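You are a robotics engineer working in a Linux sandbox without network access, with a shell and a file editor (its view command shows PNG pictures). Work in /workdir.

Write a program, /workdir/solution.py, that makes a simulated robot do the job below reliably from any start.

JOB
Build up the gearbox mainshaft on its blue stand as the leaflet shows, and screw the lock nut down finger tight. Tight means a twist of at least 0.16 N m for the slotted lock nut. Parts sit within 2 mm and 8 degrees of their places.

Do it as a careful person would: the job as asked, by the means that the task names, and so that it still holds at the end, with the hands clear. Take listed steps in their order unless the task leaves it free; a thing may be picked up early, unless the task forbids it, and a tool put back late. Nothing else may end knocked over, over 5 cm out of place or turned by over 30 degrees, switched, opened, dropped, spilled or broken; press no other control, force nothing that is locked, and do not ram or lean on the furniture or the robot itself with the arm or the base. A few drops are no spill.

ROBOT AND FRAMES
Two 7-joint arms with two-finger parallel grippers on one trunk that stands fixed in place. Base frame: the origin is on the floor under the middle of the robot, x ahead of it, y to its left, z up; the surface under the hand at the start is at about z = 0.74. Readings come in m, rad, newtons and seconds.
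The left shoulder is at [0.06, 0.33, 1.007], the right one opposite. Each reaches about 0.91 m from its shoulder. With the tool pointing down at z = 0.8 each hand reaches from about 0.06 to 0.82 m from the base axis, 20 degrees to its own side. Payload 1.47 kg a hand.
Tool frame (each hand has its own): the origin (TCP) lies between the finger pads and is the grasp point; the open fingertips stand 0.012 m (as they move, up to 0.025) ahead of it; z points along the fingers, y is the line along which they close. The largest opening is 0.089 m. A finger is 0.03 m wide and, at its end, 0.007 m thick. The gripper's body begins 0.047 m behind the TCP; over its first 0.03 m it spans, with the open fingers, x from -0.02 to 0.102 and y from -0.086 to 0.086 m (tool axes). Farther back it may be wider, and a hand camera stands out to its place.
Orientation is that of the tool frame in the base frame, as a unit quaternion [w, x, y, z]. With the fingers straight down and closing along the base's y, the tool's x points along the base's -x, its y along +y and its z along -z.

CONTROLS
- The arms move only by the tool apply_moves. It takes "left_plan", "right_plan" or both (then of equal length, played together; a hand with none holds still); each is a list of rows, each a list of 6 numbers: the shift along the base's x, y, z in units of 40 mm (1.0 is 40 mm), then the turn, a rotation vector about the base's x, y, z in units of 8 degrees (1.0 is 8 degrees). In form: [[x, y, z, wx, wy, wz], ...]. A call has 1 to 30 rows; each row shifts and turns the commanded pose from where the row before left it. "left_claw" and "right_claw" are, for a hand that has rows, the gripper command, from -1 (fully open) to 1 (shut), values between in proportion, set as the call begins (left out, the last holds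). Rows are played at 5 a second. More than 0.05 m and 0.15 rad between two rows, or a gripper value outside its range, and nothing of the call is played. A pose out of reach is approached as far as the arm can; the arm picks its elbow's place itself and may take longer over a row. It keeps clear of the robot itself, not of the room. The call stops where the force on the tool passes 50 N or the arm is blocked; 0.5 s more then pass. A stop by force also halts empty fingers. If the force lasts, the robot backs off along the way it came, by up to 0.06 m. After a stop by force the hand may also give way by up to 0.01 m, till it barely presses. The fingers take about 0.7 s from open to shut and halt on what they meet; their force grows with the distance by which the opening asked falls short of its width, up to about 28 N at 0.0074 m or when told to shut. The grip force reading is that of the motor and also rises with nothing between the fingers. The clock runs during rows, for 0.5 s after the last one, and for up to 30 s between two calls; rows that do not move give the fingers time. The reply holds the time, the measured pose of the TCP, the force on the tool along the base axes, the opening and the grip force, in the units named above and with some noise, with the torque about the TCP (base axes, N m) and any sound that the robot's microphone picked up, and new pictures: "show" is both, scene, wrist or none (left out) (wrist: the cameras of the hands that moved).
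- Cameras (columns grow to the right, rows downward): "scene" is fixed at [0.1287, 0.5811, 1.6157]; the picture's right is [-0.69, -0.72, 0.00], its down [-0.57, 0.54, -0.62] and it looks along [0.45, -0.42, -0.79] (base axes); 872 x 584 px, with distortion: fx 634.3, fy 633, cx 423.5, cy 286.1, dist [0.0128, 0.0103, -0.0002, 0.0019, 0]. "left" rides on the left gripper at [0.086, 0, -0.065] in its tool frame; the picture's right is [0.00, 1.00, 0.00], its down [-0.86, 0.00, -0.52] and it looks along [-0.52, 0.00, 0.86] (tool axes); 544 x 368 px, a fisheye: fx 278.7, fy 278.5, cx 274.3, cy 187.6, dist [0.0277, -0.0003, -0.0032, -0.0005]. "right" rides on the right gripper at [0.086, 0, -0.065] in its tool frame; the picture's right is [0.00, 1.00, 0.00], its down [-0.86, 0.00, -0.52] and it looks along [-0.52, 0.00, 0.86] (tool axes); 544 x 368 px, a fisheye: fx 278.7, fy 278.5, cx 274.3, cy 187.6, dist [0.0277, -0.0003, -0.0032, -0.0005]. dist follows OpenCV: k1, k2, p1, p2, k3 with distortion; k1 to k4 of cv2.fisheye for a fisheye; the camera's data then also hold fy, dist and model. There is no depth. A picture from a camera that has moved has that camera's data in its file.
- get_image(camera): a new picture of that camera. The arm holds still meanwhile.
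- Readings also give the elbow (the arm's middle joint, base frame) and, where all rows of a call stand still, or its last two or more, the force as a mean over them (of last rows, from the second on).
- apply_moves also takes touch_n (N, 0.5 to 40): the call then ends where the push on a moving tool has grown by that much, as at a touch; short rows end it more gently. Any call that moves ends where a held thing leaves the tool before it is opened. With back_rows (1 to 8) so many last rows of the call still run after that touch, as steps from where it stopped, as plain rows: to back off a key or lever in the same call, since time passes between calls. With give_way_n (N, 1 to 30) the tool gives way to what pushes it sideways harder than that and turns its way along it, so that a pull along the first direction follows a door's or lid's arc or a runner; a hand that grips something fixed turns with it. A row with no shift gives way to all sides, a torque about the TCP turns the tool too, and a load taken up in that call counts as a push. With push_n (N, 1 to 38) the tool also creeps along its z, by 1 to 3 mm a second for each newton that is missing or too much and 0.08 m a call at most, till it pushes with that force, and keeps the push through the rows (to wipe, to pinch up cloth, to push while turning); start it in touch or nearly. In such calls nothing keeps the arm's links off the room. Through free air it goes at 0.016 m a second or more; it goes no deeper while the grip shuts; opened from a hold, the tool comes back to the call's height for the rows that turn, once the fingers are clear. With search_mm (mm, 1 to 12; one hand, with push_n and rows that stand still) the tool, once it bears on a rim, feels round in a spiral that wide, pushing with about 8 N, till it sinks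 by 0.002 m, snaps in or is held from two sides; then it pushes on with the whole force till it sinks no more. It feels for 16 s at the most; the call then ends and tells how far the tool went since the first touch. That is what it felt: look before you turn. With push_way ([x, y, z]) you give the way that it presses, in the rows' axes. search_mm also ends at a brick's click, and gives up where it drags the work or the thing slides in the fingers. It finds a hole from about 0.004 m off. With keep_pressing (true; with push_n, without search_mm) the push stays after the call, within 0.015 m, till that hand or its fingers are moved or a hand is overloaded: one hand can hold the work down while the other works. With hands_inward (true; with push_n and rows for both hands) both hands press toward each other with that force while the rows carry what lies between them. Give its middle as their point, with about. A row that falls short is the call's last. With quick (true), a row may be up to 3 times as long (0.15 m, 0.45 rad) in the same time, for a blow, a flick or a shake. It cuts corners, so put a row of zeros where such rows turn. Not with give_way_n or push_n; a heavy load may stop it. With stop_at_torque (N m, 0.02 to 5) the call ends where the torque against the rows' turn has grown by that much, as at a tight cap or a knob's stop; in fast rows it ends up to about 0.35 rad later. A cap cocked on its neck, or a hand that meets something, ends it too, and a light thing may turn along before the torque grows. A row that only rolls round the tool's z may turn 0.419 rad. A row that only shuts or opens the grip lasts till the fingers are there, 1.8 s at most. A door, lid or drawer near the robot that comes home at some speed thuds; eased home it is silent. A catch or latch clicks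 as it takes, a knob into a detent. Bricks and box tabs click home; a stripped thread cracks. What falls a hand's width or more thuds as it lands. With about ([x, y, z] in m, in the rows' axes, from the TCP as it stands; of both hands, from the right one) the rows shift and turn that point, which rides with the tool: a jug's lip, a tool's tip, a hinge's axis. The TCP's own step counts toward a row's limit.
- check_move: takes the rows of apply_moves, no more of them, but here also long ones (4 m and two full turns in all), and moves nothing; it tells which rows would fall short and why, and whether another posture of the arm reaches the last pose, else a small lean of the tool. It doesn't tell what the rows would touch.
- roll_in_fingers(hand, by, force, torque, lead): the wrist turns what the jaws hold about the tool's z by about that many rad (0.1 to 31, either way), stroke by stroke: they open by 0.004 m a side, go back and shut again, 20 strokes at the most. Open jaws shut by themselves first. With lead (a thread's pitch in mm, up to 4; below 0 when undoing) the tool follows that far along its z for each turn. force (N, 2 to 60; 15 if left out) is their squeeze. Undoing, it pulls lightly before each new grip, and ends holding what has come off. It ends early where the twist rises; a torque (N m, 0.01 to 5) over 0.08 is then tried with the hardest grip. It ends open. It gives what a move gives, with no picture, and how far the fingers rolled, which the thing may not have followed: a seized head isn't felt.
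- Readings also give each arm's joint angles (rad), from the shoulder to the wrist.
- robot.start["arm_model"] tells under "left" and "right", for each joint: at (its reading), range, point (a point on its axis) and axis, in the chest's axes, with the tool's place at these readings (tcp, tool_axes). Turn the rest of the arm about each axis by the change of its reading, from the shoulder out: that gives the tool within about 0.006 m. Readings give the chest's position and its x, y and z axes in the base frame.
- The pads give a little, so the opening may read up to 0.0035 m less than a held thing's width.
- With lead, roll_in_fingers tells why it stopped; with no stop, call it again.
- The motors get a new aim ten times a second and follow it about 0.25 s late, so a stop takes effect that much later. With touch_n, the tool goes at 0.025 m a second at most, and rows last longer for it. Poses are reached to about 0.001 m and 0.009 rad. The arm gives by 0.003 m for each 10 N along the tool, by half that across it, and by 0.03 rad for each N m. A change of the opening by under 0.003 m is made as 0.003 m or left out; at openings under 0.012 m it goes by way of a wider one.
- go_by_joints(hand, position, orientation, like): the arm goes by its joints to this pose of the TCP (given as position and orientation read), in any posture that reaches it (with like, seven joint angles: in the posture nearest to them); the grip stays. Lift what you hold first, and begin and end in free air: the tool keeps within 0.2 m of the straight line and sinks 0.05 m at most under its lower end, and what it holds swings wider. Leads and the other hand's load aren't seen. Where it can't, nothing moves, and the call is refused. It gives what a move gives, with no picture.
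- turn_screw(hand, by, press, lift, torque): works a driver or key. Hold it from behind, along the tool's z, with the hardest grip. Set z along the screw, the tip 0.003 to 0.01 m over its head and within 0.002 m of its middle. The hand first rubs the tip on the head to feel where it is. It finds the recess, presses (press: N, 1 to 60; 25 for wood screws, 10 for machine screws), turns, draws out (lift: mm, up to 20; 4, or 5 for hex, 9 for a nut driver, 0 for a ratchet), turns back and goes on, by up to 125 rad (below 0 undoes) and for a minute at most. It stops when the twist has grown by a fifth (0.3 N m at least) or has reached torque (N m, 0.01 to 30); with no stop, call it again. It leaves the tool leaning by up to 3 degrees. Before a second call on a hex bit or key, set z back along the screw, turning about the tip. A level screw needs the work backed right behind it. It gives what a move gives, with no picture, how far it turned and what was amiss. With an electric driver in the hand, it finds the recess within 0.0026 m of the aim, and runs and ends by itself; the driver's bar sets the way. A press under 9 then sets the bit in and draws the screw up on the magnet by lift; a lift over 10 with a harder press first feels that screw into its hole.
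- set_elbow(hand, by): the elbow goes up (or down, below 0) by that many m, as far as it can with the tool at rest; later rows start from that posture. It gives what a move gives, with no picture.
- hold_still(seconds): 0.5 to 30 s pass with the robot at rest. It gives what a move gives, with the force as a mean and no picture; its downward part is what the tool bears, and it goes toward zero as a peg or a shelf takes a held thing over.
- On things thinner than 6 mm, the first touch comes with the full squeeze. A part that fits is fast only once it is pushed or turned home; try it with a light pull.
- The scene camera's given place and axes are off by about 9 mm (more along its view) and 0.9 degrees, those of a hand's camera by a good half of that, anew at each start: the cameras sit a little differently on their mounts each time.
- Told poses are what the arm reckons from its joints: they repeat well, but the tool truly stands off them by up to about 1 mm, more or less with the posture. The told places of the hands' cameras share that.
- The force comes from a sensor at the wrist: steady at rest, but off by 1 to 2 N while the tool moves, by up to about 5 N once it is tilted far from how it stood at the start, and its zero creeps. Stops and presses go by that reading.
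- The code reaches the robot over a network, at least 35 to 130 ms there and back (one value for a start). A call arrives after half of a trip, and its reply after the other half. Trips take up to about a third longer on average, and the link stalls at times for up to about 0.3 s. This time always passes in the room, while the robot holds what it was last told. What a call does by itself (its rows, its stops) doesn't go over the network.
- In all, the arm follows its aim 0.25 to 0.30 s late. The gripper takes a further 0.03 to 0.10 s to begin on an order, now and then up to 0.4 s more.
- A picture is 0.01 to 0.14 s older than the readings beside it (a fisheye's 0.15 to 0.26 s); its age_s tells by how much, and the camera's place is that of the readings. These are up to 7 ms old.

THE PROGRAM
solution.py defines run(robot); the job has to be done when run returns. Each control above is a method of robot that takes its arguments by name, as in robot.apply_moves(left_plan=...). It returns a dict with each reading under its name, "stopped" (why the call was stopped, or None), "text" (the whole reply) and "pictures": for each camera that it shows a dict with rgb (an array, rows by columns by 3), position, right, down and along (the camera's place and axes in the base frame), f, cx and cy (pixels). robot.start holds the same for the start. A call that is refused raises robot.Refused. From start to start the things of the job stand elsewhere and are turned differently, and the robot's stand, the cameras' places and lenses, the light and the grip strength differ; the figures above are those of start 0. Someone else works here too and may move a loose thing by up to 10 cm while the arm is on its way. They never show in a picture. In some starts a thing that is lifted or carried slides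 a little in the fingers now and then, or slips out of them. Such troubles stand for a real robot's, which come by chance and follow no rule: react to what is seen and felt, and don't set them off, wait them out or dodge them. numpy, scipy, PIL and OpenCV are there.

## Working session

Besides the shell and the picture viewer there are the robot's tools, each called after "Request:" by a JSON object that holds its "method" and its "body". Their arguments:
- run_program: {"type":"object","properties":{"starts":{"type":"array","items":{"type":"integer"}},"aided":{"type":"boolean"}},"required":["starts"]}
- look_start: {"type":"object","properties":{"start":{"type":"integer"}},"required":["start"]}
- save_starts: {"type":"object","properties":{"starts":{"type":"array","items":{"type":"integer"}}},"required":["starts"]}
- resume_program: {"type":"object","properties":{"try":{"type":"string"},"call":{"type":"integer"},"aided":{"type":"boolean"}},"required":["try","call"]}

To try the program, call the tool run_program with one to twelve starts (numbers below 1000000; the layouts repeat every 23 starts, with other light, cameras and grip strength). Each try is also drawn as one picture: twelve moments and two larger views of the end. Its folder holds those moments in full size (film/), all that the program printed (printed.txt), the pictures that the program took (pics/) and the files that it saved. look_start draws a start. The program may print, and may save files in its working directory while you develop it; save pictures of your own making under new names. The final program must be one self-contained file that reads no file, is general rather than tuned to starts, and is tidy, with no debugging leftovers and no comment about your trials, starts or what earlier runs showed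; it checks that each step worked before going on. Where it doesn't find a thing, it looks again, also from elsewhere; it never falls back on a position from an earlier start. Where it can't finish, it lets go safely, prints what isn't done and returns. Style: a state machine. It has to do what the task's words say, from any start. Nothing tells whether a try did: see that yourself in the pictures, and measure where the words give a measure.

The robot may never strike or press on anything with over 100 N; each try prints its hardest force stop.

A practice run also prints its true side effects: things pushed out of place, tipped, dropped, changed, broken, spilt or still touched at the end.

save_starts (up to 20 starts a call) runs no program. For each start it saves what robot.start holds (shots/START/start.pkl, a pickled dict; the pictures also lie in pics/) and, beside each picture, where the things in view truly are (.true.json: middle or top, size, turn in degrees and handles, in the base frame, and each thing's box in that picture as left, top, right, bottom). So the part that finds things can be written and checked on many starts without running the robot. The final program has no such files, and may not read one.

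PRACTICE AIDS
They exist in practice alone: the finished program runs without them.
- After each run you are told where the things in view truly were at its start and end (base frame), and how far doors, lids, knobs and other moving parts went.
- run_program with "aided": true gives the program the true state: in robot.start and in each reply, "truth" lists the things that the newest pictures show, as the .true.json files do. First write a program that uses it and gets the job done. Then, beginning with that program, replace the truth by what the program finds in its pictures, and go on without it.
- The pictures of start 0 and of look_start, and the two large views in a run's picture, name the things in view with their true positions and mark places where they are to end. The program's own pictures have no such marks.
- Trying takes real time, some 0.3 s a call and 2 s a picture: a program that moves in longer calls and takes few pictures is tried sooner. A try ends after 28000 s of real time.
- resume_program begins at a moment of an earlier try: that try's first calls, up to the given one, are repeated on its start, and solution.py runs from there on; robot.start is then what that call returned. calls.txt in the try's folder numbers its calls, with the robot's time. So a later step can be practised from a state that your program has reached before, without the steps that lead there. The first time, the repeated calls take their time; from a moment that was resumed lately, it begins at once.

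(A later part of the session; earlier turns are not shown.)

```bash
cd /workdir; cat src/a_basics.py src/b_arm.py src/c_room.py src/d_hand.py
```

```text
"""Builds up the gearbox mainshaft on its stand and screws the lock nut down finger tight.

The hand cameras calibrate themselves on a survey of the bench. Every part is a body of revolution
that is fitted to the pictures. The left hand takes each part with leaning fingers, so that the shaft
can pass the palm, threads it on and feels its height. Lengths are in m, angles in rad.
"""
from dataclasses import dataclass
from itertools import cycle, product

import cv2
import numpy as np
from scipy import ndimage
from scipy.optimize import least_squares, linear_sum_assignment
from scipy.spatial.transform import Rotation

MM = 0.001
DEG = np.pi / 180
UP = np.array([0.0, 0.0, 1.0])
BENCH = 0.740
BOARD = BENCH + 0.008
PEG_SEAT = BENCH + 0.018
WIDEST = 0.0888
LENS = np.array([0.086, 0.0, -0.065])
LENS_AXES = np.array([[0.0, -0.8563, -0.5166], [1.0, 0.0, 0.0], [0.0, -0.5166, 0.8563]])


class Trouble(Exception):
    """A step did not come out as meant."""


def rot(vector):
    return Rotation.from_rotvec(vector).as_matrix()


def rotvec(matrix):
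    return Rotation.from_matrix(matrix).as_rotvec()


def unit(v):
    return v / (np.linalg.norm(v, axis=-1, keepdims=True) + 1e-12)


def angle_between(a, b):
    return np.arccos(np.clip((unit(a) * unit(b)).sum(-1), -1, 1))


def level(heading):
    return np.array([np.cos(heading), np.sin(heading), 0.0])


def circle(count):
    """So many level unit vectors, evenly spread."""
    return np.array([level(turn) for turn in np.arange(count) * 2 * np.pi / count])


def tilt_to(axis):
    """The shortest rotation that takes the vertical to this axis."""
    hinge = np.cross(UP, axis)
    hinge = unit(hinge) if np.linalg.norm(hinge) > 1e-9 else level(0)
    return rot(hinge * angle_between(UP, axis))


def aim(heading, lean):
    """Tool axes with the camera on the side of `heading` and the fingers leaning that way."""
    return rot(UP * heading) @ rot([0, -lean, 0]) @ np.diag([1.0, -1.0, -1.0])


def swing(width):
    """The angle of the fingers' links to the tool's z at this opening."""
    return np.arcsin(0.6448 - (WIDEST - width) / 0.11)


def fingertip(width):
    """How far the fingertips stand ahead of the TCP at this opening."""
    return 0.012 + 0.055 * (np.cos(swing(width)) - np.cos(swing(WIDEST)))


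def maximise(score, spread, rounds=9, count=120):
    """Cross-entropy search round the origin. `score` gets many trials at once and whether to be coarse."""
    random = np.random.default_rng(0)
    mean, cover = np.zeros(len(spread)), np.diag(spread)
    for turn in range(rounds):
        trials = mean + random.standard_normal((count * (1 if turn else 3), len(mean))) @ cover.T
        trials[0] = mean
        scores = score(trials, turn < rounds / 2)
        best = np.argsort(-scores)[:count // 10]
        weights = np.log((len(best) + 1) / np.arange(1, len(best) + 1))
        mean = weights @ trials[best] / weights.sum()
        cover = np.linalg.cholesky(0.8 * np.cov(trials[best].T) + 0.2 * cover @ cover.T + 1e-14 * np.eye(len(mean)))
    return scores[best[0]], trials[best[0]]
class Arm:
    """Kinematics of one arm, for many postures at once."""

    def __init__(self, start, side):
        model = start["arm_model"][side]
        chest, origin = np.array(start["chest axes"]).T, np.array(start["chest position"])
        self.at, self.limits = np.array(model["at"]), np.array(model["range"])
        self.points = np.array(model["point"]) @ chest.T + origin
        self.axes = unit(np.array(model["axis"]) @ chest.T)
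        self.cross = np.array([np.cross(np.eye(3), axis) for axis in self.axes])
        self.tcp = chest @ model["tcp"] + origin
        self.tool = rot(rotvec(chest @ np.array(model["tool_axes"]).T))
        self.low, self.high = self.limits[:, 0] + 0.6, self.limits[:, 1] - 0.6
        self.low[3], self.high[3], self.low[5] = 0.8, 2.7, 0.65

    def forward(self, q):
        """Tool position, tool axes, and a point and the axis of each joint."""
        R, shift = np.tile(np.eye(3), (len(q), 1, 1)), np.zeros((len(q), 3))
        points, axes = [], []
        for point, axis, cross, turn in zip(self.points, self.axes, self.cross, (q - self.at).T[..., None, None]):
            points.append(R @ point + shift)
            axes.append(R @ axis)
            R = R @ (np.eye(3) + np.sin(turn) * cross + (1 - np.cos(turn)) * (cross @ cross))
            shift = points[-1] - R @ point
        return R @ self.tcp + shift, R @ self.tool, np.stack(points, 1), np.stack(axes, 1)

    def strain(self, q):
        """Grows near joint limits, a straight elbow or a straight wrist."""
        return 4 * ((q - np.clip(q, self.low, self.high)) ** 2).sum(-1) + 0.25 * q[..., 2] ** 2

    def solve(self, p, R, q, steps=26):
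        """Least strained postures for these poses, starting from q; also which of them are valid."""
        for step in range(steps):
            tcp, tool, points, axes = self.forward(q)
            error = np.hstack([p - tcp, 0.3 * rotvec(R @ tool.transpose(0, 2, 1))])
            jacobian = np.concatenate([np.cross(axes, tcp[:, None] - points), 0.3 * axes], 2)
            ease = 4 * (np.clip(q, self.low, self.high) - q)
            damping = 4.0 * (ease != 0) + 0.3
            damping[:, 2] += 0.25
            ease[:, 2] -= 0.25 * q[:, 2]
            weight = 10 ** min(2 + 0.4 * step, 5.5)
            normal = weight * jacobian @ jacobian.transpose(0, 2, 1) + damping[..., None] * np.eye(7)
            pull = weight * jacobian @ error[..., None] + ease[..., None] * (step < steps - 4)
            change = np.linalg.solve(normal, pull)[..., 0]
            q = q + change * np.minimum(1, 0.4 / (abs(change).max(1, keepdims=True) + 1e-9))
        inside = ((q > self.limits[:, 0] + 0.1) & (q < self.limits[:, 1] - 0.1)).all(1)
        return q, inside & (np.linalg.norm(error, axis=1) < 0.5 * MM) & (q[:, 3] > 0.55) & (q[:, 5] > 0.25)

    def postures(self, p, R):
        """The best posture for each pose and its strain, which is infinite where there is none."""
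        p, R = np.atleast_2d(p), R.reshape(-1, 3, 3)
        wrist = p - 0.25 * R[:, :, 2] - self.points[0]
        bearing = np.arctan2(wrist[:, 1], wrist[:, 0])
        heading = np.arctan2(R[:, 1, 0] + R[:, 0, 1], R[:, 0, 0] - R[:, 1, 1])
        turn = (heading - bearing + np.pi) % (2 * np.pi) - np.pi
        seeds = np.tile([0, 0.3, 0, 1.8, 0, 0.8, 0], (3, len(p), 1))
        seeds[..., 0] = bearing * self.axes[0, 2]
        seeds[..., 4] = np.array([-1.3, 0, 1.3])[:, None]
        seeds[..., 6] = -turn * self.axes[0, 2] - 0.8 * seeds[..., 4]
        q, valid = self.solve(np.tile(p, (3, 1)), np.tile(R, (3, 1, 1)), seeds.reshape(-1, 7))
        strain = np.where(valid, self.strain(q), np.inf).reshape(3, -1)
        return q.reshape(3, -1, 7)[strain.argmin(0), np.arange(len(p))], strain.min(0)

    def links(self, q):
        """Balls (x, y, z, radius) that cover the forearm and the wrist."""
        tcp, tool, points, _ = self.forward(q)
        elbow, wrist = points[:, 3], points[:, 5]
        middles = [elbow + share * (wrist - elbow) for share in (0, 0.25, 0.5, 0.75, 1)]
        middles += [tcp - back * tool[:, :, 2] for back in (0.17, 0.21, 0.25)]
        radii = np.broadcast_to(np.array([0.075] * 5 + [0.05] * 3)[:, None], (len(q), 8, 1))
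        return np.concatenate([np.stack(middles, 1), radii], 2)
CELL = 0.002
CORNER = np.array([0.21, -0.60])
GRID = CORNER + CELL * np.moveaxis(np.indices((420, 780)), 0, -1)


def look_up(chart, places):
    cells = np.moveaxis((places[..., :2] - CORNER) / CELL, -1, 0)
    return ndimage.map_coordinates(chart, cells, order=1, mode="nearest")


def box_points(xs, ys, zs, spacing):
    ticks = [np.linspace(a, b, int(np.ceil((b - a) / spacing)) + 1) for a, b in (xs, ys, zs)]
    return np.stack(np.meshgrid(*ticks), -1).reshape(-1, 3)


GRIPPER_BODY = np.vstack([
    box_points((-0.020, 0.028), (-0.048, 0.048), (-0.047, -0.047), 0.012),
    box_points((-0.022, 0.030), (-0.051, 0.051), (-0.095, -0.070), 0.026),
    box_points((-0.037, 0.037), (-0.045, 0.045), (-0.150, -0.120), 0.030),
    box_points((-0.053, -0.030), (-0.016, 0.016), (-0.110, -0.075), 0.018),
    box_points((0.070, 0.102), (-0.014, 0.014), (-0.090, -0.058), 0.016),
    np.linspace([0.035, 0, -0.120], [0.075, 0, -0.085], 4)])


def finger_points(width):
    """Points, in tool axes, that outline each of the two fingers at this opening."""
    pad = [(x, y, -back) for x in (-15, -5, 5, 15) for y in (0, 7) for back in (0, 5, 11, 19, 30, 44)]
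    bone = [(x, y, -back) for x in (-8, 8) for y, back in ((15, 8), (15, 20), (15, 33), (19, 44))]
    finger = MM * np.array(pad + bone) + [0, width / 2, fingertip(width)]
    knuckle = [0, 0.035, -0.091] + 0.057 * np.array([0, np.sin(swing(width) + 0.49), np.cos(swing(width) + 0.49)])
    finger = np.vstack([finger, *np.linspace(knuckle + [[-0.006, 0, 0], [0.006, 0, 0]], finger[[-5, -1]], 4)[:3]])
    return finger, finger * [1, -1, 1]


def gripper_points(width):
    return np.vstack([*finger_points(width), GRIPPER_BODY])


def placed(points, p, R):
    """Tool points in the base frame, for each of the poses."""
    return points @ np.swapaxes(R, -1, -2) + p[..., None, :]


@dataclass
class Prism:
    """An obstacle: a rounded rectangle that stands on the bench and reaches up to `top`."""
    middle: tuple
    top: float
    radius: float = 0.0
    half: tuple = (0.0, 0.0)
    yaw: float = 0.0

    def beside(self, points):
        """Level distance of the points from its sides; below zero within them."""
        dx, dy, c, s = points[..., 0] - self.middle[0], points[..., 1] - self.middle[1], *level(self.yaw)[:2]
        u, v = abs(c * dx + s * dy) - self.half[0], abs(c * dy - s * dx) - self.half[1]
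        return np.hypot(np.maximum(u, 0), np.maximum(v, 0)) + np.minimum(np.maximum(u, v), 0) - self.radius


@dataclass
class Room:
    """Obstacles: prisms, and a chart of the distance from whatever is tall. The leaflet, at `leaflet_y`, leans back."""
    prisms: list
    tall: np.ndarray = None
    leaflet_y: float = 0.0

    def clearance(self, points, within=0.06):
        """Distance of each point from the nearest obstacle; below zero inside one, `within` at most."""
        flat = points.reshape(-1, 3)
        gap = np.full(len(flat), within)
        for prism in self.prisms:
            near = np.flatnonzero(flat[:, 2] < prism.top + within)
            near = near[abs(flat[near, 1] - prism.middle[1]) < np.hypot(*prism.half) + prism.radius + within]
            side, above = prism.beside(flat[near]), flat[near, 2] - prism.top
            distance = np.hypot(np.maximum(side, 0), np.maximum(above, 0)) + np.minimum(np.maximum(side, above), 0)
            gap[near] = np.minimum(gap[near], distance)
        if self.tall is not None:
            above = flat[:, 2] - np.where(flat[:, 1] > 0.58, 2.0, BENCH + 0.28)
            back = np.clip(0.3 * (flat[:, 2] - BENCH), 0, 0.04) * (abs(flat[:, 1] - self.leaflet_y) < 0.15)
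            gap = np.minimum(gap, np.maximum(look_up(self.tall, flat) + back, above))
        return gap.reshape(points.shape[:-1])

    def sight(self, place, ways):
        """How far from all obstacles a line of sight passes that leaves the place in each of these ways."""
        return self.clearance(place + np.multiply.outer(np.linspace(0.04, 0.2, 17), ways)).min(0)


TRUNK = Prism((0, 0), 1.4, radius=0.17)
UNEXPLORED = Room([Prism((0.6, 0.1), 0.92, half=(0.4, 0.9)), Prism((1.05, 0.1), 1.03, half=(0.2, 0.9)),
                   Prism((0.5, 0.9), 2.0, half=(1.0, 0.28))])
RESTS = {"left": (np.array([0.36, 0.40, 1.10]), aim(0, 0)),
         "right": (np.array([0.25, -0.48, 1.12]), aim(-60 * DEG, 0))}


class Hand:
    """One arm with its gripper and camera. `held` is the part in its fingers, in tool axes."""

    def __init__(self, robot, side):
        self.robot, self.side = robot, side
        self.arm = Arm(robot.start, side)
        shoulder, rest = self.arm.points[0] * [1, -1, 1], RESTS["right" if side == "left" else "left"][0]
        dx, dy, _ = (rest - shoulder) / 2
        self.neighbour = Prism((shoulder + rest) / 2, 1.5, 0.12, (np.hypot(dx, dy), 0), np.arctan2(dy, dx))
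        self.mount = None
        self.held = None
        self.read(robot.start)

    def read(self, reply):
        def reading(name):
            return np.array(reply[f"{self.side}_{name}"], float)

        self.p, self.q, self.width = reading("position"), reading("joint angles"), float(reading("width"))
        self.R = Rotation.from_quat(np.roll(reading("orientation"), -1)).as_matrix()
        self.stopped, self.rolled = reply["stopped"], abs(reply.get("fingers rolled", 0.0))
        self.fell_short = any("out of reach" in key for key in reply)

    def call(self, control, **arguments):
        try:
            self.read(getattr(self.robot, control)(**arguments))
        except self.robot.Refused as refusal:
            raise Trouble(f"{control} was refused: {refusal}") from None
        if self.held and self.width < self.held.gripped - 8 * MM:
            name, self.held = self.held.kind.name, None
            raise Trouble(f"the {name} slipped out of the fingers")

    def play(self, rows, **options):
        self.call("apply_moves", **{f"{self.side}_plan": np.array(rows).tolist()}, **options)

    def look(self):
        self.call("hold_still", seconds=0.5)
        picture = self.robot.get_image(camera=self.side)["pictures"][self.side]
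        return View(picture, np.zeros(6) if self.mount is None else self.mount, self.width)

    def grip(self, width):
        self.held = None
        self.play([[0.0] * 6], **{f"{self.side}_claw": float(np.clip(1 - 2 * width / WIDEST, -1, 1))})

    def jump(self, q, p, R):
        self.call("go_by_joints", hand=self.side, position=p.tolist(), like=q.tolist(),
                  orientation=np.roll(Rotation.from_matrix(R).as_quat(), 1).tolist())
        if self.stopped:
            raise Trouble(f"stopped on the way: {self.stopped}")

    def slide(self, p, R=None, step=0.03, touch=None):
        """Moves straight to a pose. With `touch` (N), a contact that is met twice in one place ends the move."""
        R = self.R if R is None else R
        for repeat in range(4):
            start, shift, turn = self.p, p - self.p, rotvec(R @ self.R.T)
            count = int(min(29, max(np.linalg.norm(shift) / step, np.linalg.norm(turn) / (4 * DEG)))) + 1
            row = [*(shift / count / 0.04), *(turn / count / (8 * DEG))]
            self.play([row] * count, **({"touch_n": touch} if touch else {}))
            if self.fell_short:
                self.jump(self.q, self.p, self.R)
                raise Trouble("a move went out of reach")
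            if self.stopped and not touch and "left the tool" not in self.stopped:
                raise Trouble(f"a move was stopped: {self.stopped}")
            if np.linalg.norm(p - self.p) < 2.5 * MM or repeat and np.linalg.norm(self.p - start) < MM:
                break

    def settle(self, p, R):
        """Goes to a pose in free air and takes out most of what is left of the error."""
        self.slide(p, R, step=0.015)
        for _ in range(3):
            turn = rotvec(R @ self.R.T)
            if np.linalg.norm((p - self.p) * [1, 1, 0.5]) < 0.6 * MM and np.linalg.norm(turn) < 0.6 * DEG:
                break
            self.slide(self.p + 0.7 * (p - self.p), rot(0.7 * turn) @ self.R)

    def outline(self, width=None):
        """Points, in tool axes, that outline the gripper and what it holds."""
        return np.vstack([gripper_points(width or self.width), *([self.held.outline()] if self.held else [])])

    def arm_gaps(self, q, room):
        balls = self.arm.links(q)
        return (np.minimum(room.clearance(balls[..., :3], 0.14), self.neighbour.beside(balls)) - balls[..., 3]).min(1)

    def gaps(self, q, room):
        """The least distance of arm, gripper and load from the obstacles, for each posture."""
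        points = placed(self.outline(), *self.arm.forward(q)[:2])
        return np.min([room.clearance(points).min(1), TRUNK.beside(points).min(1), points[..., 2].min(1) - BENCH,
                       self.arm_gaps(q, room)], 0)

    def raised(self, q):
        """The posture itself and postures higher up, each with its cost."""
        p, R = self.arm.forward(q[None])[:2]
        inward = -unit((p[0] - self.arm.points[0]) * [1, 1, 0])
        ways = [UP, *(UP + 0.7 * rot(UP * turn) @ inward for turn in (0, -1, 1))]
        shifts = np.array([rise * way for way in ways for rise in (0.03, 0.06, 0.1, 0.15, 0.22)])
        higher, valid = self.arm.solve(p + shifts, np.repeat(R, len(shifts), 0), np.tile(q, (len(shifts), 1)))
        return [(0.0, q)] + list(zip(np.linalg.norm(shifts[valid], axis=1), higher[valid]))

    def route(self, goal, room):
        """Postures that lead to the goal clear of the obstacles, as low as may be."""
        margin = min(0.02, min(self.gaps(np.array([self.q, goal]), room)) - 4 * MM)

        def clear(a, b):
            return self.gaps(np.linspace(a, b, 3 + int(abs(a - b).max() / 0.06)), room).min() >= margin

        if clear(self.q, goal):
            return [goal]
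        ups = [(cost, q) for cost, q in self.raised(self.q) if clear(self.q, q)]
        downs = [(cost, q) for cost, q in self.raised(goal) if clear(q, goal)]
        for _, up, down in sorted(((a + b, up, down) for a, up in ups for b, down in downs), key=lambda way: way[0]):
            if clear(up, down):
                return [up, down, goal]
        middles, strain = self.arm.postures(np.tile(self.arm.points[0] * [1, 0.4, 0] + [0.42, 0, 1.08], (5, 1)),
                                            np.array([aim(heading * DEG, 0) for heading in (0, 50, -50, 100, -100)]))
        for middle in middles[np.isfinite(strain)]:
            up = next((q for _, q in ups if clear(q, middle)), None)
            down = next((q for _, q in downs if clear(middle, q)), None)
            if up is not None and down is not None:
                return [up, middle, down, goal]
        raise Trouble("there is no free way for the arm")

    def travel(self, p, R, room):
        """Goes to a pose through free air, in stages that keep to the route; in short ones with a part in hand."""
        goal, strain = self.arm.postures(p, R)
        if not np.isfinite(strain[0]):
            raise Trouble("a pose is out of reach")
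        for corner in self.route(goal[0], room):
            if abs(corner - self.q).max() < 0.01:
                continue
            way, turn = self.arm.forward(np.linspace(self.q, corner, 9))[0], abs(corner - self.q).max()
            length = np.linalg.norm(np.diff(way, axis=0), axis=1).sum() + 0.12 * turn
            stages = np.linspace(self.q, corner, 2 + int(max(turn, length / (0.16 if self.held else 0.7))))[1:]
            for stage in zip(stages, *self.arm.forward(stages)[:2]):
                self.jump(*stage)

    def view_from(self, target, ways, distance, room):
        """Takes a picture of the target from the handiest of these directions, if any will do."""
        axes = np.array([aim(heading, lean) for heading in np.arange(0, 360, 20) * DEG
                         for lean in np.arange(-10, 61, 10) * DEG])
        sight = -np.einsum("wi,rij->wrj", ways, axes)
        pitch = np.arctan2(-sight[..., 0], sight[..., 2])
        way, turn = np.nonzero((abs(pitch - 19 * DEG) < 8 * DEG) & (abs(sight[..., 1]) < 0.55))
        if not len(way):
            return None
        p = target + distance * ways[way] - axes[turn] @ LENS
        q, strain = self.arm.postures(p, axes[turn])
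        cost = strain + abs(q - self.q).max(1)
        for best in np.argsort(cost)[:np.isfinite(cost).sum()]:
            if self.gaps(q[best][None], room)[0] > 0.025:
                self.travel(p[best], axes[turn[best]], room)
                return self.look()
        return None
```

```bash
cd /workdir; cat src/e_view.py src/f_fit.py
```

```text
def to_tones(rgb):
    """Brightness, blueness and greenness, all on a log scale."""
    red, green, blue = np.log(rgb + np.float32(12)).transpose(2, 0, 1)
    return np.dstack([(red + green + blue) / 3, blue - red, green - (red + blue) / 2])


class View:
    """One picture of a hand camera. `mount` corrects the told place (3) and axes (3) of the camera."""

    def __init__(self, picture, mount, width):
        self.rgb = np.ascontiguousarray(picture["rgb"])
        self.told_p = np.array(picture["position"], float)
        self.told_R = rot(rotvec(np.array([picture["right"], picture["down"], picture["along"]]).T))
        self.focal = np.array([picture["f"], picture["fy"]])
        self.middle = np.array([picture["cx"], picture["cy"]])
        self.bend = np.array([*picture["dist"][3::-1], 1.0])
        self.width = width
        tones = to_tones(self.rgb[::4, ::4]).reshape(-1, 3)
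        self.wood = np.median(tones[tones[:, 1] < np.percentile(tones[:, 1], 12) + 0.17], 0)
        self.remount(mount)

    def remount(self, mount):
        self.p, self.R = self.told_p + self.told_R @ mount[:3], self.told_R @ rot(mount[3:])
        rows, columns = np.indices(self.rgb.shape[:2])
        free = (np.hypot(columns - self.middle[0], rows - self.middle[1]) < 1.06 * self.focal[0]).astype(np.uint8)
        for finger in finger_points(self.width):
            outline = self.pixel((finger - LENS) @ LENS_AXES @ self.told_R.T + self.told_p)
            cv2.fillConvexPoly(free, cv2.convexHull(outline.astype(np.int32)), 0)
        self.free = cv2.erode(free, np.ones((7, 7), np.uint8), borderValue=0)

    def tones(self, points):
        """Tones at a grid of points, less those of the wooden bench, and whether the picture shows the points."""
        pixels = self.pixel(points).astype(np.float32)
        return np.dstack([to_tones(cv2.remap(self.rgb, pixels, None, cv2.INTER_CUBIC)) - self.wood,
                          cv2.remap(self.free, pixels, None, cv2.INTER_NEAREST)])

    def shows(self, place, radius=0.02):
        return self.tones(place + radius * circle(6)[None])[..., 3].all()

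    def pixel(self, points):
        local = (points - self.p) @ self.R
        aside = np.hypot(local[..., 0], local[..., 1]) + 1e-12
        angle = np.arctan2(aside, local[..., 2])
        bent = angle * np.polyval(self.bend, angle ** 2)
        return local[..., :2] * (bent / aside)[..., None] * self.focal + self.middle

    def ray(self, pixels):
        """Directions, in camera axes, in which these pixels look."""
        flat = (pixels - self.middle) / self.focal
        angle = bent = np.linalg.norm(flat, axis=-1, keepdims=True)
        for _ in range(8):
            angle = bent / np.polyval(self.bend, angle ** 2)
        return np.concatenate([unit(flat) * np.sin(angle), np.cos(angle)], -1)

    def keypoints(self):
        """Rays to the keypoints, and their looks. They are sought strip by strip, which needs little memory."""
        grey = cv2.resize(cv2.cvtColor(self.rgb, cv2.COLOR_RGB2GRAY), None, fx=2, fy=2, interpolation=cv2.INTER_CUBIC)
        free = cv2.resize(self.free, None, fx=2, fy=2)
        finder = cv2.SIFT_create(700, contrastThreshold=0.01, enable_precise_upscale=True)
        pixels, looks = [], []
        for left in range(0, grey.shape[1], 224):
            strip = np.s_[:, max(left - 48, 0):left + 272]
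            columns = np.arange(grey.shape[1])[strip[1]]
            points, found = finder.detectAndCompute(grey[strip], free[strip] * (columns // 224 == left // 224))
            pixels += [(point.pt[0] + columns[0], point.pt[1]) for point in points]
            looks += list(found) if points else []
        return self.ray(np.array(pixels) / 2 - 0.25), np.sqrt(looks / np.sum(looks, 1, keepdims=True))


def nearest(views, place, room):
    """The views that show a place with nothing in the way, the closest first."""
    views = [view for view in views if view.shows(place) and room.sight(place, unit(view.p - place)) > 0]
    return sorted(views, key=lambda view: np.linalg.norm(view.p - place))


def calibrate(views):
    """The mount that makes rays to the same keypoint meet."""
    features = [view.keypoints() for view in views]
    matches = []
    for i in range(len(views)):
        for j in range(i + 1, len(views)):
            likeness = features[i][1] @ features[j][1].T
            rows, best = np.arange(len(likeness)), likeness.argmax(1)
            second, first = np.sqrt(np.maximum(1 - np.partition(likeness, -2, 1)[:, -2:], 0)).T
            good = (first < 0.8 * second) & (likeness.argmax(0)[best] == rows)
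            matches += [(i, j, *features[i][0][k], *features[j][0][best[k]]) for k in rows[good]]
    matches = np.array(matches)
    one, other = matches[:, :2].astype(int).T

    def meet(mount):
        R = np.array([view.told_R @ rot(mount[3:]) for view in views])
        p = np.array([view.told_p + view.told_R @ mount[:3] for view in views])
        a, b = np.einsum("nij,nj->ni", R[one], matches[:, 2:5]), np.einsum("nij,nj->ni", R[other], matches[:, 5:])
        base, normal = p[other] - p[one], np.cross(a, b)
        sine = np.linalg.norm(normal, axis=1)
        s, t = ((np.cross(base, ray) * normal).sum(1) / sine ** 2 for ray in (b, a))
        miss = (base * normal).sum(1) / sine / np.hypot(s, t) * views[0].focal[0]
        return miss, p[one] + a * s[:, None], (np.minimum(s, t) > 0.1) & (sine > 0.1)

    mount = np.zeros(6)
    for gate, scale in ((25, 4), (6, 1), (2, 0.4), (1.2, 0.3)):
        miss, places, ahead = meet(mount)
        use = ahead & (abs(miss) < gate) & (abs(places[:, 2] - BENCH - 0.14) < 0.18) & (places[:, 0] < 1.1)
        if use.sum() < 60:
            raise Trouble("too few keypoints to calibrate the camera")
        mount = least_squares(lambda x: meet(x)[0][use], mount, loss="cauchy", f_scale=scale,
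                              x_scale=[MM] * 3 + [0.003] * 3).x
    return mount
RUN = 4


@dataclass(eq=False)
class Kind:
    """A body of revolution. Sizes are given in mm and kept in m."""
    name: str
    diameter: float
    bore: float
    height: float
    rims: tuple             # radii of the circles on the top face; the first two enclose a plain ring
    colour: tuple           # of that ring, as in View.tones
    skirts: tuple = ()      # radius and depth of lower circles that show on the near side
    teeth: float = 0.0      # how deep they are
    belt: tuple = None      # from and up to which height it has its full diameter
    splines: int = 0

    def __post_init__(self):
        self.belt = MM * np.array(self.belt or (0, self.height))
        self.diameter, self.bore, self.height = MM * self.diameter, MM * self.bore, MM * self.height
        self.rims, self.skirts = MM * np.array(self.rims), MM * np.array(self.skirts).reshape(-1, 2)
        self.thin, self.tube = self.height < 8 * MM, self.height > 0.7 * self.diameter
        self.edges, self.tangents, self.lengths = self.outline()
        toothed = np.hypot(*self.edges[:2]) > self.diameter / 2 - self.teeth * MM
        self.blur = np.float32(MM * (0.8 + 0.35 * self.teeth * toothed))

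    def outline(self):
        """Short runs of edge points, for an eye on the side of +x and the top face at z = 0."""
        runs = []
        arcs = [(r, 0.8 * MM, 8, np.pi) for r in self.rims] + [(r, depth, 4, 1.35) for r, depth in self.skirts]
        for radius, depth, count, half in arcs:
            turn = (np.arange(count * RUN) + 0.5) / (count * RUN) * 2 * half - half
            ring = np.stack([np.cos(turn), np.sin(turn), 0 * turn], 1)
            runs += [(points * radius - UP * depth, np.cross(UP, points), 2 * half * radius / count)
                     for points in ring.reshape(count, RUN, 3)]
        for side in (-1, 1) if len(self.skirts) == 1 else ():
            radius, depth = self.skirts[0]
            runs.append((np.linspace([0, side * radius, -0.1 * depth], [0, side * radius, -0.9 * depth], RUN),
                         np.tile(UP, (RUN, 1)), depth))
        edges, tangents, lengths = (np.array(column, np.float32) for column in zip(*runs))
        return edges.reshape(-1, 3).T, tangents.reshape(-1, 3).T, lengths


BRIGHT, GREY, BLACK = (0.1, 0.48, -0.06), (-0.25, 0.53, -0.07), (-0.7, 0.53, -0.07)
BRONZE, BRASS, RED = (0.0, -0.44, 0.03), (0.2, -0.15, 0.14), (-0.2, -0.28, -0.38)
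THRUST_WASHER = Kind("bronze thrust washer", 48, 26, 3, (12.9, 23.8), BRONZE)
LARGE_NEEDLES = Kind("large needle bearing", 32, 25.5, 26, (12.8, 15.8), BRIGHT, [(15.6, 25.5)])
LARGE_GEAR = Kind("large gear", 65, 32, 26, (16, 20.9), BRIGHT, [(26, 6), (31, 9), (31.5, 25)], 4, belt=(0, 17))
SYNCHRO_RING = Kind("brass synchro ring", 52, 43, 6, (20.7, 25.2), BRASS, teeth=2)
HUB = Kind("splined hub", 50, 25, 16, (12, 24), BLACK, [(24.3, 15.5)], 2, splines=6)
SLEEVE = Kind("grooved sleeve", 60, 52, 21, (26.1, 29.7), BRIGHT, [(29.7, 21)], splines=18)
SMALL_NEEDLES = Kind("small needle bearing", 28, 21.5, 24, (10.5, 13.7), RED, [(13.6, 24)])
MEDIUM_GEAR = Kind("medium gear", 59, 28, 24, (13.9, 27.7), GREY, [(28.5, 15)], 4, belt=(8, 24))
SPACER = Kind("black spacer", 34, 22, 15, (11, 16.8), BLACK, [(16.7, 15)])
SMALL_GEAR = Kind("small gear", 47, 21, 18, (9.8, 21.7), GREY, [(22.7, 17)], 4, splines=6)
BALL_BEARING = Kind("ball bearing", 40, 17, 12, (12, 16.8, 8.5, 19.7), BLACK)
STEEL_WASHER = Kind("steel washer", 32, 17, 2.5, (8.2, 15.8), BRIGHT)
LOCK_NUT = Kind("slotted lock nut", 32, 16, 12, (8.3, 15.6), BLACK, [(15.5, 12)])
SHAFT_TIP = Kind("shaft tip", 13.5, 12, 18, (2, 6.4), BRIGHT, [(7.5, 17)])

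# Only the two gears with a cone look different when they are upside down.
UPSIDE_DOWN = {
    LARGE_GEAR: Kind("large gear", 65, 32, 26, (16, 30.7), GREY, [(31.5, 16)], 4, belt=(9, 26)),
    MEDIUM_GEAR: Kind("medium gear", 59, 28, 24, (14, 20.9), BRIGHT, [(26, 6), (28, 9), (28.5, 23)], 4, belt=(0, 16))}
ONE_WAY_UP = [*UPSIDE_DOWN, *UPSIDE_DOWN.values(), LOCK_NUT]

# The leaflet's order, with the height of each seat over the bench.
STEPS = [(THRUST_WASHER, 0.044), (LARGE_NEEDLES, 0.047), (LARGE_GEAR, 0.047), (SYNCHRO_RING, 0.067), (HUB, 0.073),
         (SLEEVE, 0.0706), (SYNCHRO_RING, 0.089), (SMALL_NEEDLES, 0.089), (MEDIUM_GEAR, 0.089), (SPACER, 0.113),
         (SMALL_GEAR, 0.128), (BALL_BEARING, 0.146), (STEEL_WASHER, 0.158), (LOCK_NUT, 0.1605)]


def lowest(kind, middles, axes):
    """Height of the lowest point of a part."""
    upright = abs(axes[..., 2])
    aslant = np.sqrt(np.maximum(1 - upright ** 2, 0))
    rim = (kind.height / 2 - kind.belt[0]) * upright + kind.diameter / 2 * aslant
    return middles[..., 2] - np.maximum(rim, kind.height / 2 * upright + (kind.diameter / 2 - kind.belt[0]) * aslant)


def resting(kind, middles, axes):
    """Favours poses in which a part rests on the bench, on a board or, if it is thin, on a peg."""
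    low = lowest(kind, middles, axes)
    return -((low - np.clip(low, BENCH - MM, PEG_SEAT if kind.thin else BOARD)) / 0.012) ** 2


@dataclass(eq=False)
class Part:
    kind: Kind
    middle: np.ndarray
    axis: np.ndarray
    score: float = 0.0

    @property
    def foot(self):
        return self.middle - self.axis * self.kind.height / 2

    @property
    def tilt(self):
        return angle_between(self.axis, UP)

    @property
    def lying(self):
        return 60 * DEG < self.tilt < 120 * DEG

    @property
    def low(self):
        return lowest(self.kind, self.middle, self.axis)

    @property
    def lies_flat(self):
        """Whether it is too thin and too low for the fingertips to pass below it."""
        return self.kind.thin and self.low < BOARD + 4 * MM

    @property
    def gripped(self):
        """The width between the pads, of a part that is given in tool axes."""
        return self.kind.height if abs(self.axis[1]) > 0.7 else self.kind.diameter

    def repeats(self, other):
        return self.kind.name == other.kind.name and np.linalg.norm((self.middle - other.middle)[:2]) < 0.012

    def moved(self, p, R):
        return Part(self.kind, p + R @ self.middle, R @ self.axis, self.score)

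    def laid_on(self, ground):
        return self.moved(UP * (ground - self.low), np.eye(3))

    def outline(self):
        ring = circle(12) @ tilt_to(self.axis).T * self.kind.diameter / 2
        return np.vstack([self.foot + ring, self.foot, 2 * self.middle - self.foot + ring])

    def prism(self):
        radius = np.hypot(self.kind.diameter, self.kind.height * min(1, 2.5 * np.sin(self.tilt))) / 2
        return Prism(self.middle, 2 * self.middle[2] - self.low, radius)


def apart(a, b, half):
    """How much two tones differ: from 0 to 1, and 0.5 at a distance of `half`."""
    distance = np.sqrt(((a - b) ** 2) @ np.float32([1, 1.7, 3.8, 0]))
    return distance / (distance + np.float32(half))


class Crops:
    """Small undistorted pictures of one place, cut from several views, to fit parts to."""
    SIZE, SPAN = 192, 0.11

    def __init__(self, views, place):
        self.eyes, self.scale = np.array([view.p for view in views]), self.SIZE / self.SPAN
        ticks = (np.arange(self.SIZE) - self.SIZE / 2) / self.scale
        lenses, tiles = [], []
        for view in views:
            along = unit(place - view.p)
            right = unit(np.cross(view.R[:, 1], along))
            down = np.cross(along, right)
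            tiles.append(view.tones(place + ticks[None, :, None] * right + ticks[:, None, None] * down))
            zoom = np.linalg.norm(place - view.p) * self.scale
            lenses.append([zoom * right + self.SIZE / 2 * along, zoom * down + self.SIZE / 2 * along, along])
        self.lenses, self.sharp = np.array(lenses), np.vstack(tiles)
        self.soft = np.vstack([cv2.GaussianBlur(tile, (0, 0), 0.9 * MM * self.scale) for tile in tiles])

    def sample(self, pixels, soft):
        """Mean tones of each run of pixels, which are indexed by pose, view, coordinate and point."""
        poses, views = pixels.shape[:2]
        columns = pixels[:, :, 0].reshape(poses * views, -1)
        rows = np.clip(pixels[:, :, 1], 0, self.SIZE - 1) + self.SIZE * np.arange(views, dtype=np.float32)[:, None]
        tones = cv2.remap(self.soft if soft else self.sharp, columns, rows.reshape(columns.shape), cv2.INTER_LINEAR)
        runs = cv2.resize(tones, (tones.shape[1] // RUN, len(tones)), interpolation=cv2.INTER_AREA)
        return runs.reshape(poses, views, -1, 4)

    def edges(self, kind, middles, axes, soft=False):
        """Tones outside and inside each run of edge points, whether the run shows, and the tones of the face."""
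        to_eye = self.eyes - middles[:, None]
        up = axes[:, None] * np.sign((to_eye * axes[:, None]).sum(-1, keepdims=True))
        aside = unit(np.cross(up, to_eye))
        frame = (self.lenses @ np.stack([np.cross(aside, up), aside, up], -1)).astype(np.float32)
        origin = (self.lenses @ (up * kind.height / 2 - to_eye)[..., None]).astype(np.float32)
        points, tangents = frame @ kind.edges + origin, frame @ kind.tangents
        pixels = points[:, :, :2] / points[:, :, 2:]
        tangents = tangents[:, :, :2] - pixels * tangents[:, :, 2:]
        normals = np.stack([-tangents[:, :, 1], tangents[:, :, 0]], 2)
        normals *= (kind.blur + np.float32(0.6 * MM * soft)) * np.float32(self.scale) / np.sqrt(
            normals[:, :, :1] ** 2 + normals[:, :, 1:] ** 2 + np.float32(1e-6))
        outer, inner = self.sample(pixels + normals, soft), self.sample(pixels - normals, soft)
        face = self.sample((pixels[..., :8 * RUN] + pixels[..., 8 * RUN:16 * RUN]) / 2, soft)
        weight = (face[..., 3:] > 0.95) + np.float32(1e-4)
        face = (face * weight).sum(2, keepdims=True) / weight.sum(2, keepdims=True)
        return outer, inner, np.minimum(outer[..., 3], inner[..., 3]) > 0.95, face

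    def match(self, kind, middles, axes, soft):
        """How well the outline of this kind lies on edges in the pictures, at each pose."""
        outer, inner, shown, face = self.edges(kind, middles, axes, soft)
        evidence = apart(outer, inner, 0.4) - np.float32(0.25)
        plain = apart(outer[:, :, :16], face, 0.4) - apart(inner[:, :, :16], face, 0.4)
        evidence[..., :16] += plain * np.repeat(np.float32([-0.6, 0.6]), 8)
        strange = (((face[:, :, 0, :3] - kind.colour) / [0.5, 0.14, 0.06]) ** 2).sum(-1)
        return ((evidence * shown) @ kind.lengths / kind.lengths.sum() - 0.25 * strange / (strange + 8)).mean(1)

    def ribs(self, part):
        """How plainly the wall of a part shows stripes along its axis, as the rollers of a needle bearing do."""
        aside = unit(np.cross(part.axis, self.eyes - part.middle))[:, None, None]
        turn, along = np.meshgrid(np.linspace(-0.85, 0.85, 28), np.linspace(-0.34, 0.34, 4 * RUN), indexing="ij")
        wall = np.cos(turn)[..., None] * np.cross(aside, part.axis) + np.sin(turn)[..., None] * aside
        points = part.middle + wall * part.kind.diameter / 2 + along[..., None] * part.kind.height * part.axis
        pixels = self.lenses @ (points.reshape(len(aside), -1, 3) - self.eyes[:, None]).transpose(0, 2, 1)
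        shade = self.sample(np.float32(pixels[None, :, :2] / pixels[None, :, 2:]), False)[..., 0].reshape(-1, 28, 4)
        stripes = shade[:, 4:] + shade[:, :-4] - 2 * shade[:, 2:-2]
        even, uneven = stripes.mean(2).std(1), stripes.std(2).mean(1)
        return np.mean(even / (even + uneven + 0.1))

    def judge(self, part):
        """How surely the part is of its kind: whole rims, a plain face of the right colour, walls below it."""
        kind, count = part.kind, 8 * len(part.kind.rims)
        outer, inner, shown, face = (tones[0] for tones in self.edges(kind, part.middle[None], part.axis[None]))
        contrast = np.where(shown, apart(outer, inner, 0.15), 0.4)
        rims = np.sort(contrast[:, :count].reshape(len(shown), -1, 8))[..., :3].mean()
        walls = contrast[:, count:].mean() - 0.6 if len(kind.skirts) else 0
        rough = np.where(shown[:, :16], apart(np.hstack([outer[:, :8], inner[:, 8:16]]), face, 0.15), 0.5).mean()
        strange = (((np.median(face[:, 0, :3], 0) - kind.colour) / [0.4, 0.12, 0.05]) ** 2).sum()
        rollers = 1.3 * (self.ribs(part) - 0.3) if part.lying and kind.tube else 0
        return rims - 1.5 * max(0.3 - rims, 0) - rough + 0.6 * walls - 0.16 * np.log1p(strange) + rollers

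    def fit(self, part, shift, tilt, prior=None, rounds=9):
        """The best pose near that of the part, about as far off as `shift` and `tilt`."""
        across = tilt_to(part.axis)[:, :2].T

        def poses(trials):
            axes = unit(part.axis + trials[..., 3:] @ across)
            return part.middle + trials[..., :3] + (part.axis - axes) * part.kind.height / 2, axes

        def score(trials, soft):
            return self.match(part.kind, *poses(trials), soft) + (prior(part.kind, *poses(trials)) if prior else 0)

        value, best = maximise(score, [*np.broadcast_to(shift, 3), tilt, tilt], rounds)
        return Part(part.kind, *poses(best), value)

    def best_pose(self, kind, place, fallen):
        """The best fit for a part of this kind that stands, leans or, if it is a tube or has fallen, lies here."""
        guesses = [(BENCH + 0.005 + kind.height / 2, UP, 0.004, 0.17)]
        if kind.thin:
            guesses += [(PEG_SEAT + kind.height / 2, UP, (0.007, 0.007, 0.001), 0.01)]
        elif kind.tube or fallen:
            guesses += [(BENCH + 0.003 + kind.diameter / 2, axis, 0.004, 0.2) for axis in circle(8)[:4]]
        return max((self.fit(Part(kind, np.array([*place[:2], z]), axis), shift, tilt, resting)
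                    for z, axis, shift, tilt in guesses), key=lambda part: part.score)

    def search(self, kind, place, fallen):
        """The best fit near the place. The edge of its cone tells which way up a gear is."""
        found = self.best_pose(kind, place, fallen)
        if kind not in UPSIDE_DOWN:
            return found
        coned, flat = sorted((found, self.best_pose(UPSIDE_DOWN[kind], place, fallen)), key=lambda p: p.kind.rims[1])
        best = max(coned, flat, key=lambda part: part.score)
        outer, inner, shown, _ = self.edges(coned.kind, best.middle[None], best.axis[None])
        return coned if np.median(np.where(shown, apart(outer, inner, 0.15), 0.3)[..., 8:16]) > 0.3 else flat


def centred(view, part, reach):
    """The part, shifted in its own plane to where the edges of its top face are the most concentric."""
    kind, cell = part.kind, 0.25 * MM
    across, half = tilt_to(part.axis)[:, :2].T, int((kind.diameter / 2 + 4 * reach) / cell)
    cells = np.moveaxis(np.indices((2 * half + 1, 2 * half + 1)), 0, -1) - half
    face = view.tones(part.middle + part.axis * kind.height / 2 + cell * cells @ across)
    dx, dy = np.gradient(cv2.GaussianBlur(face[..., :3] * np.float32([1, 1.3, 2]), (0, 0), 1.2), axis=(0, 1))
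    slopes = np.dstack([(dx * dx).sum(2), 2 * (dx * dy).sum(2), (dy * dy).sum(2), face[..., 3]])
    c, s = np.float32(circle(96)[:, :2]).T
    radii = np.arange(kind.bore / 2 - MM, kind.diameter / 2 + 1.2 * MM, cell)[:, None]

    def score(trials, _):
        x, y = (np.float32(half + (trials[:, k, None, None] + radii * way) / cell).reshape(-1, len(way))
                for k, way in enumerate((c, s)))
        xx, xy, yy, shown = np.moveaxis(cv2.remap(slopes, y, x, cv2.INTER_LINEAR), -1, 0)
        edge = np.sqrt(np.maximum(xx * c * c + xy * c * s + yy * s * s, 0))
        rings = (edge / (edge + 0.05) * shown).sum(1) / (shown.sum(1) + 8)
        return (rings.reshape(len(trials), -1) ** 3).mean(1)

    return part.moved(maximise(score, [reach, reach], 7, 60)[1] @ across, np.eye(3))
```

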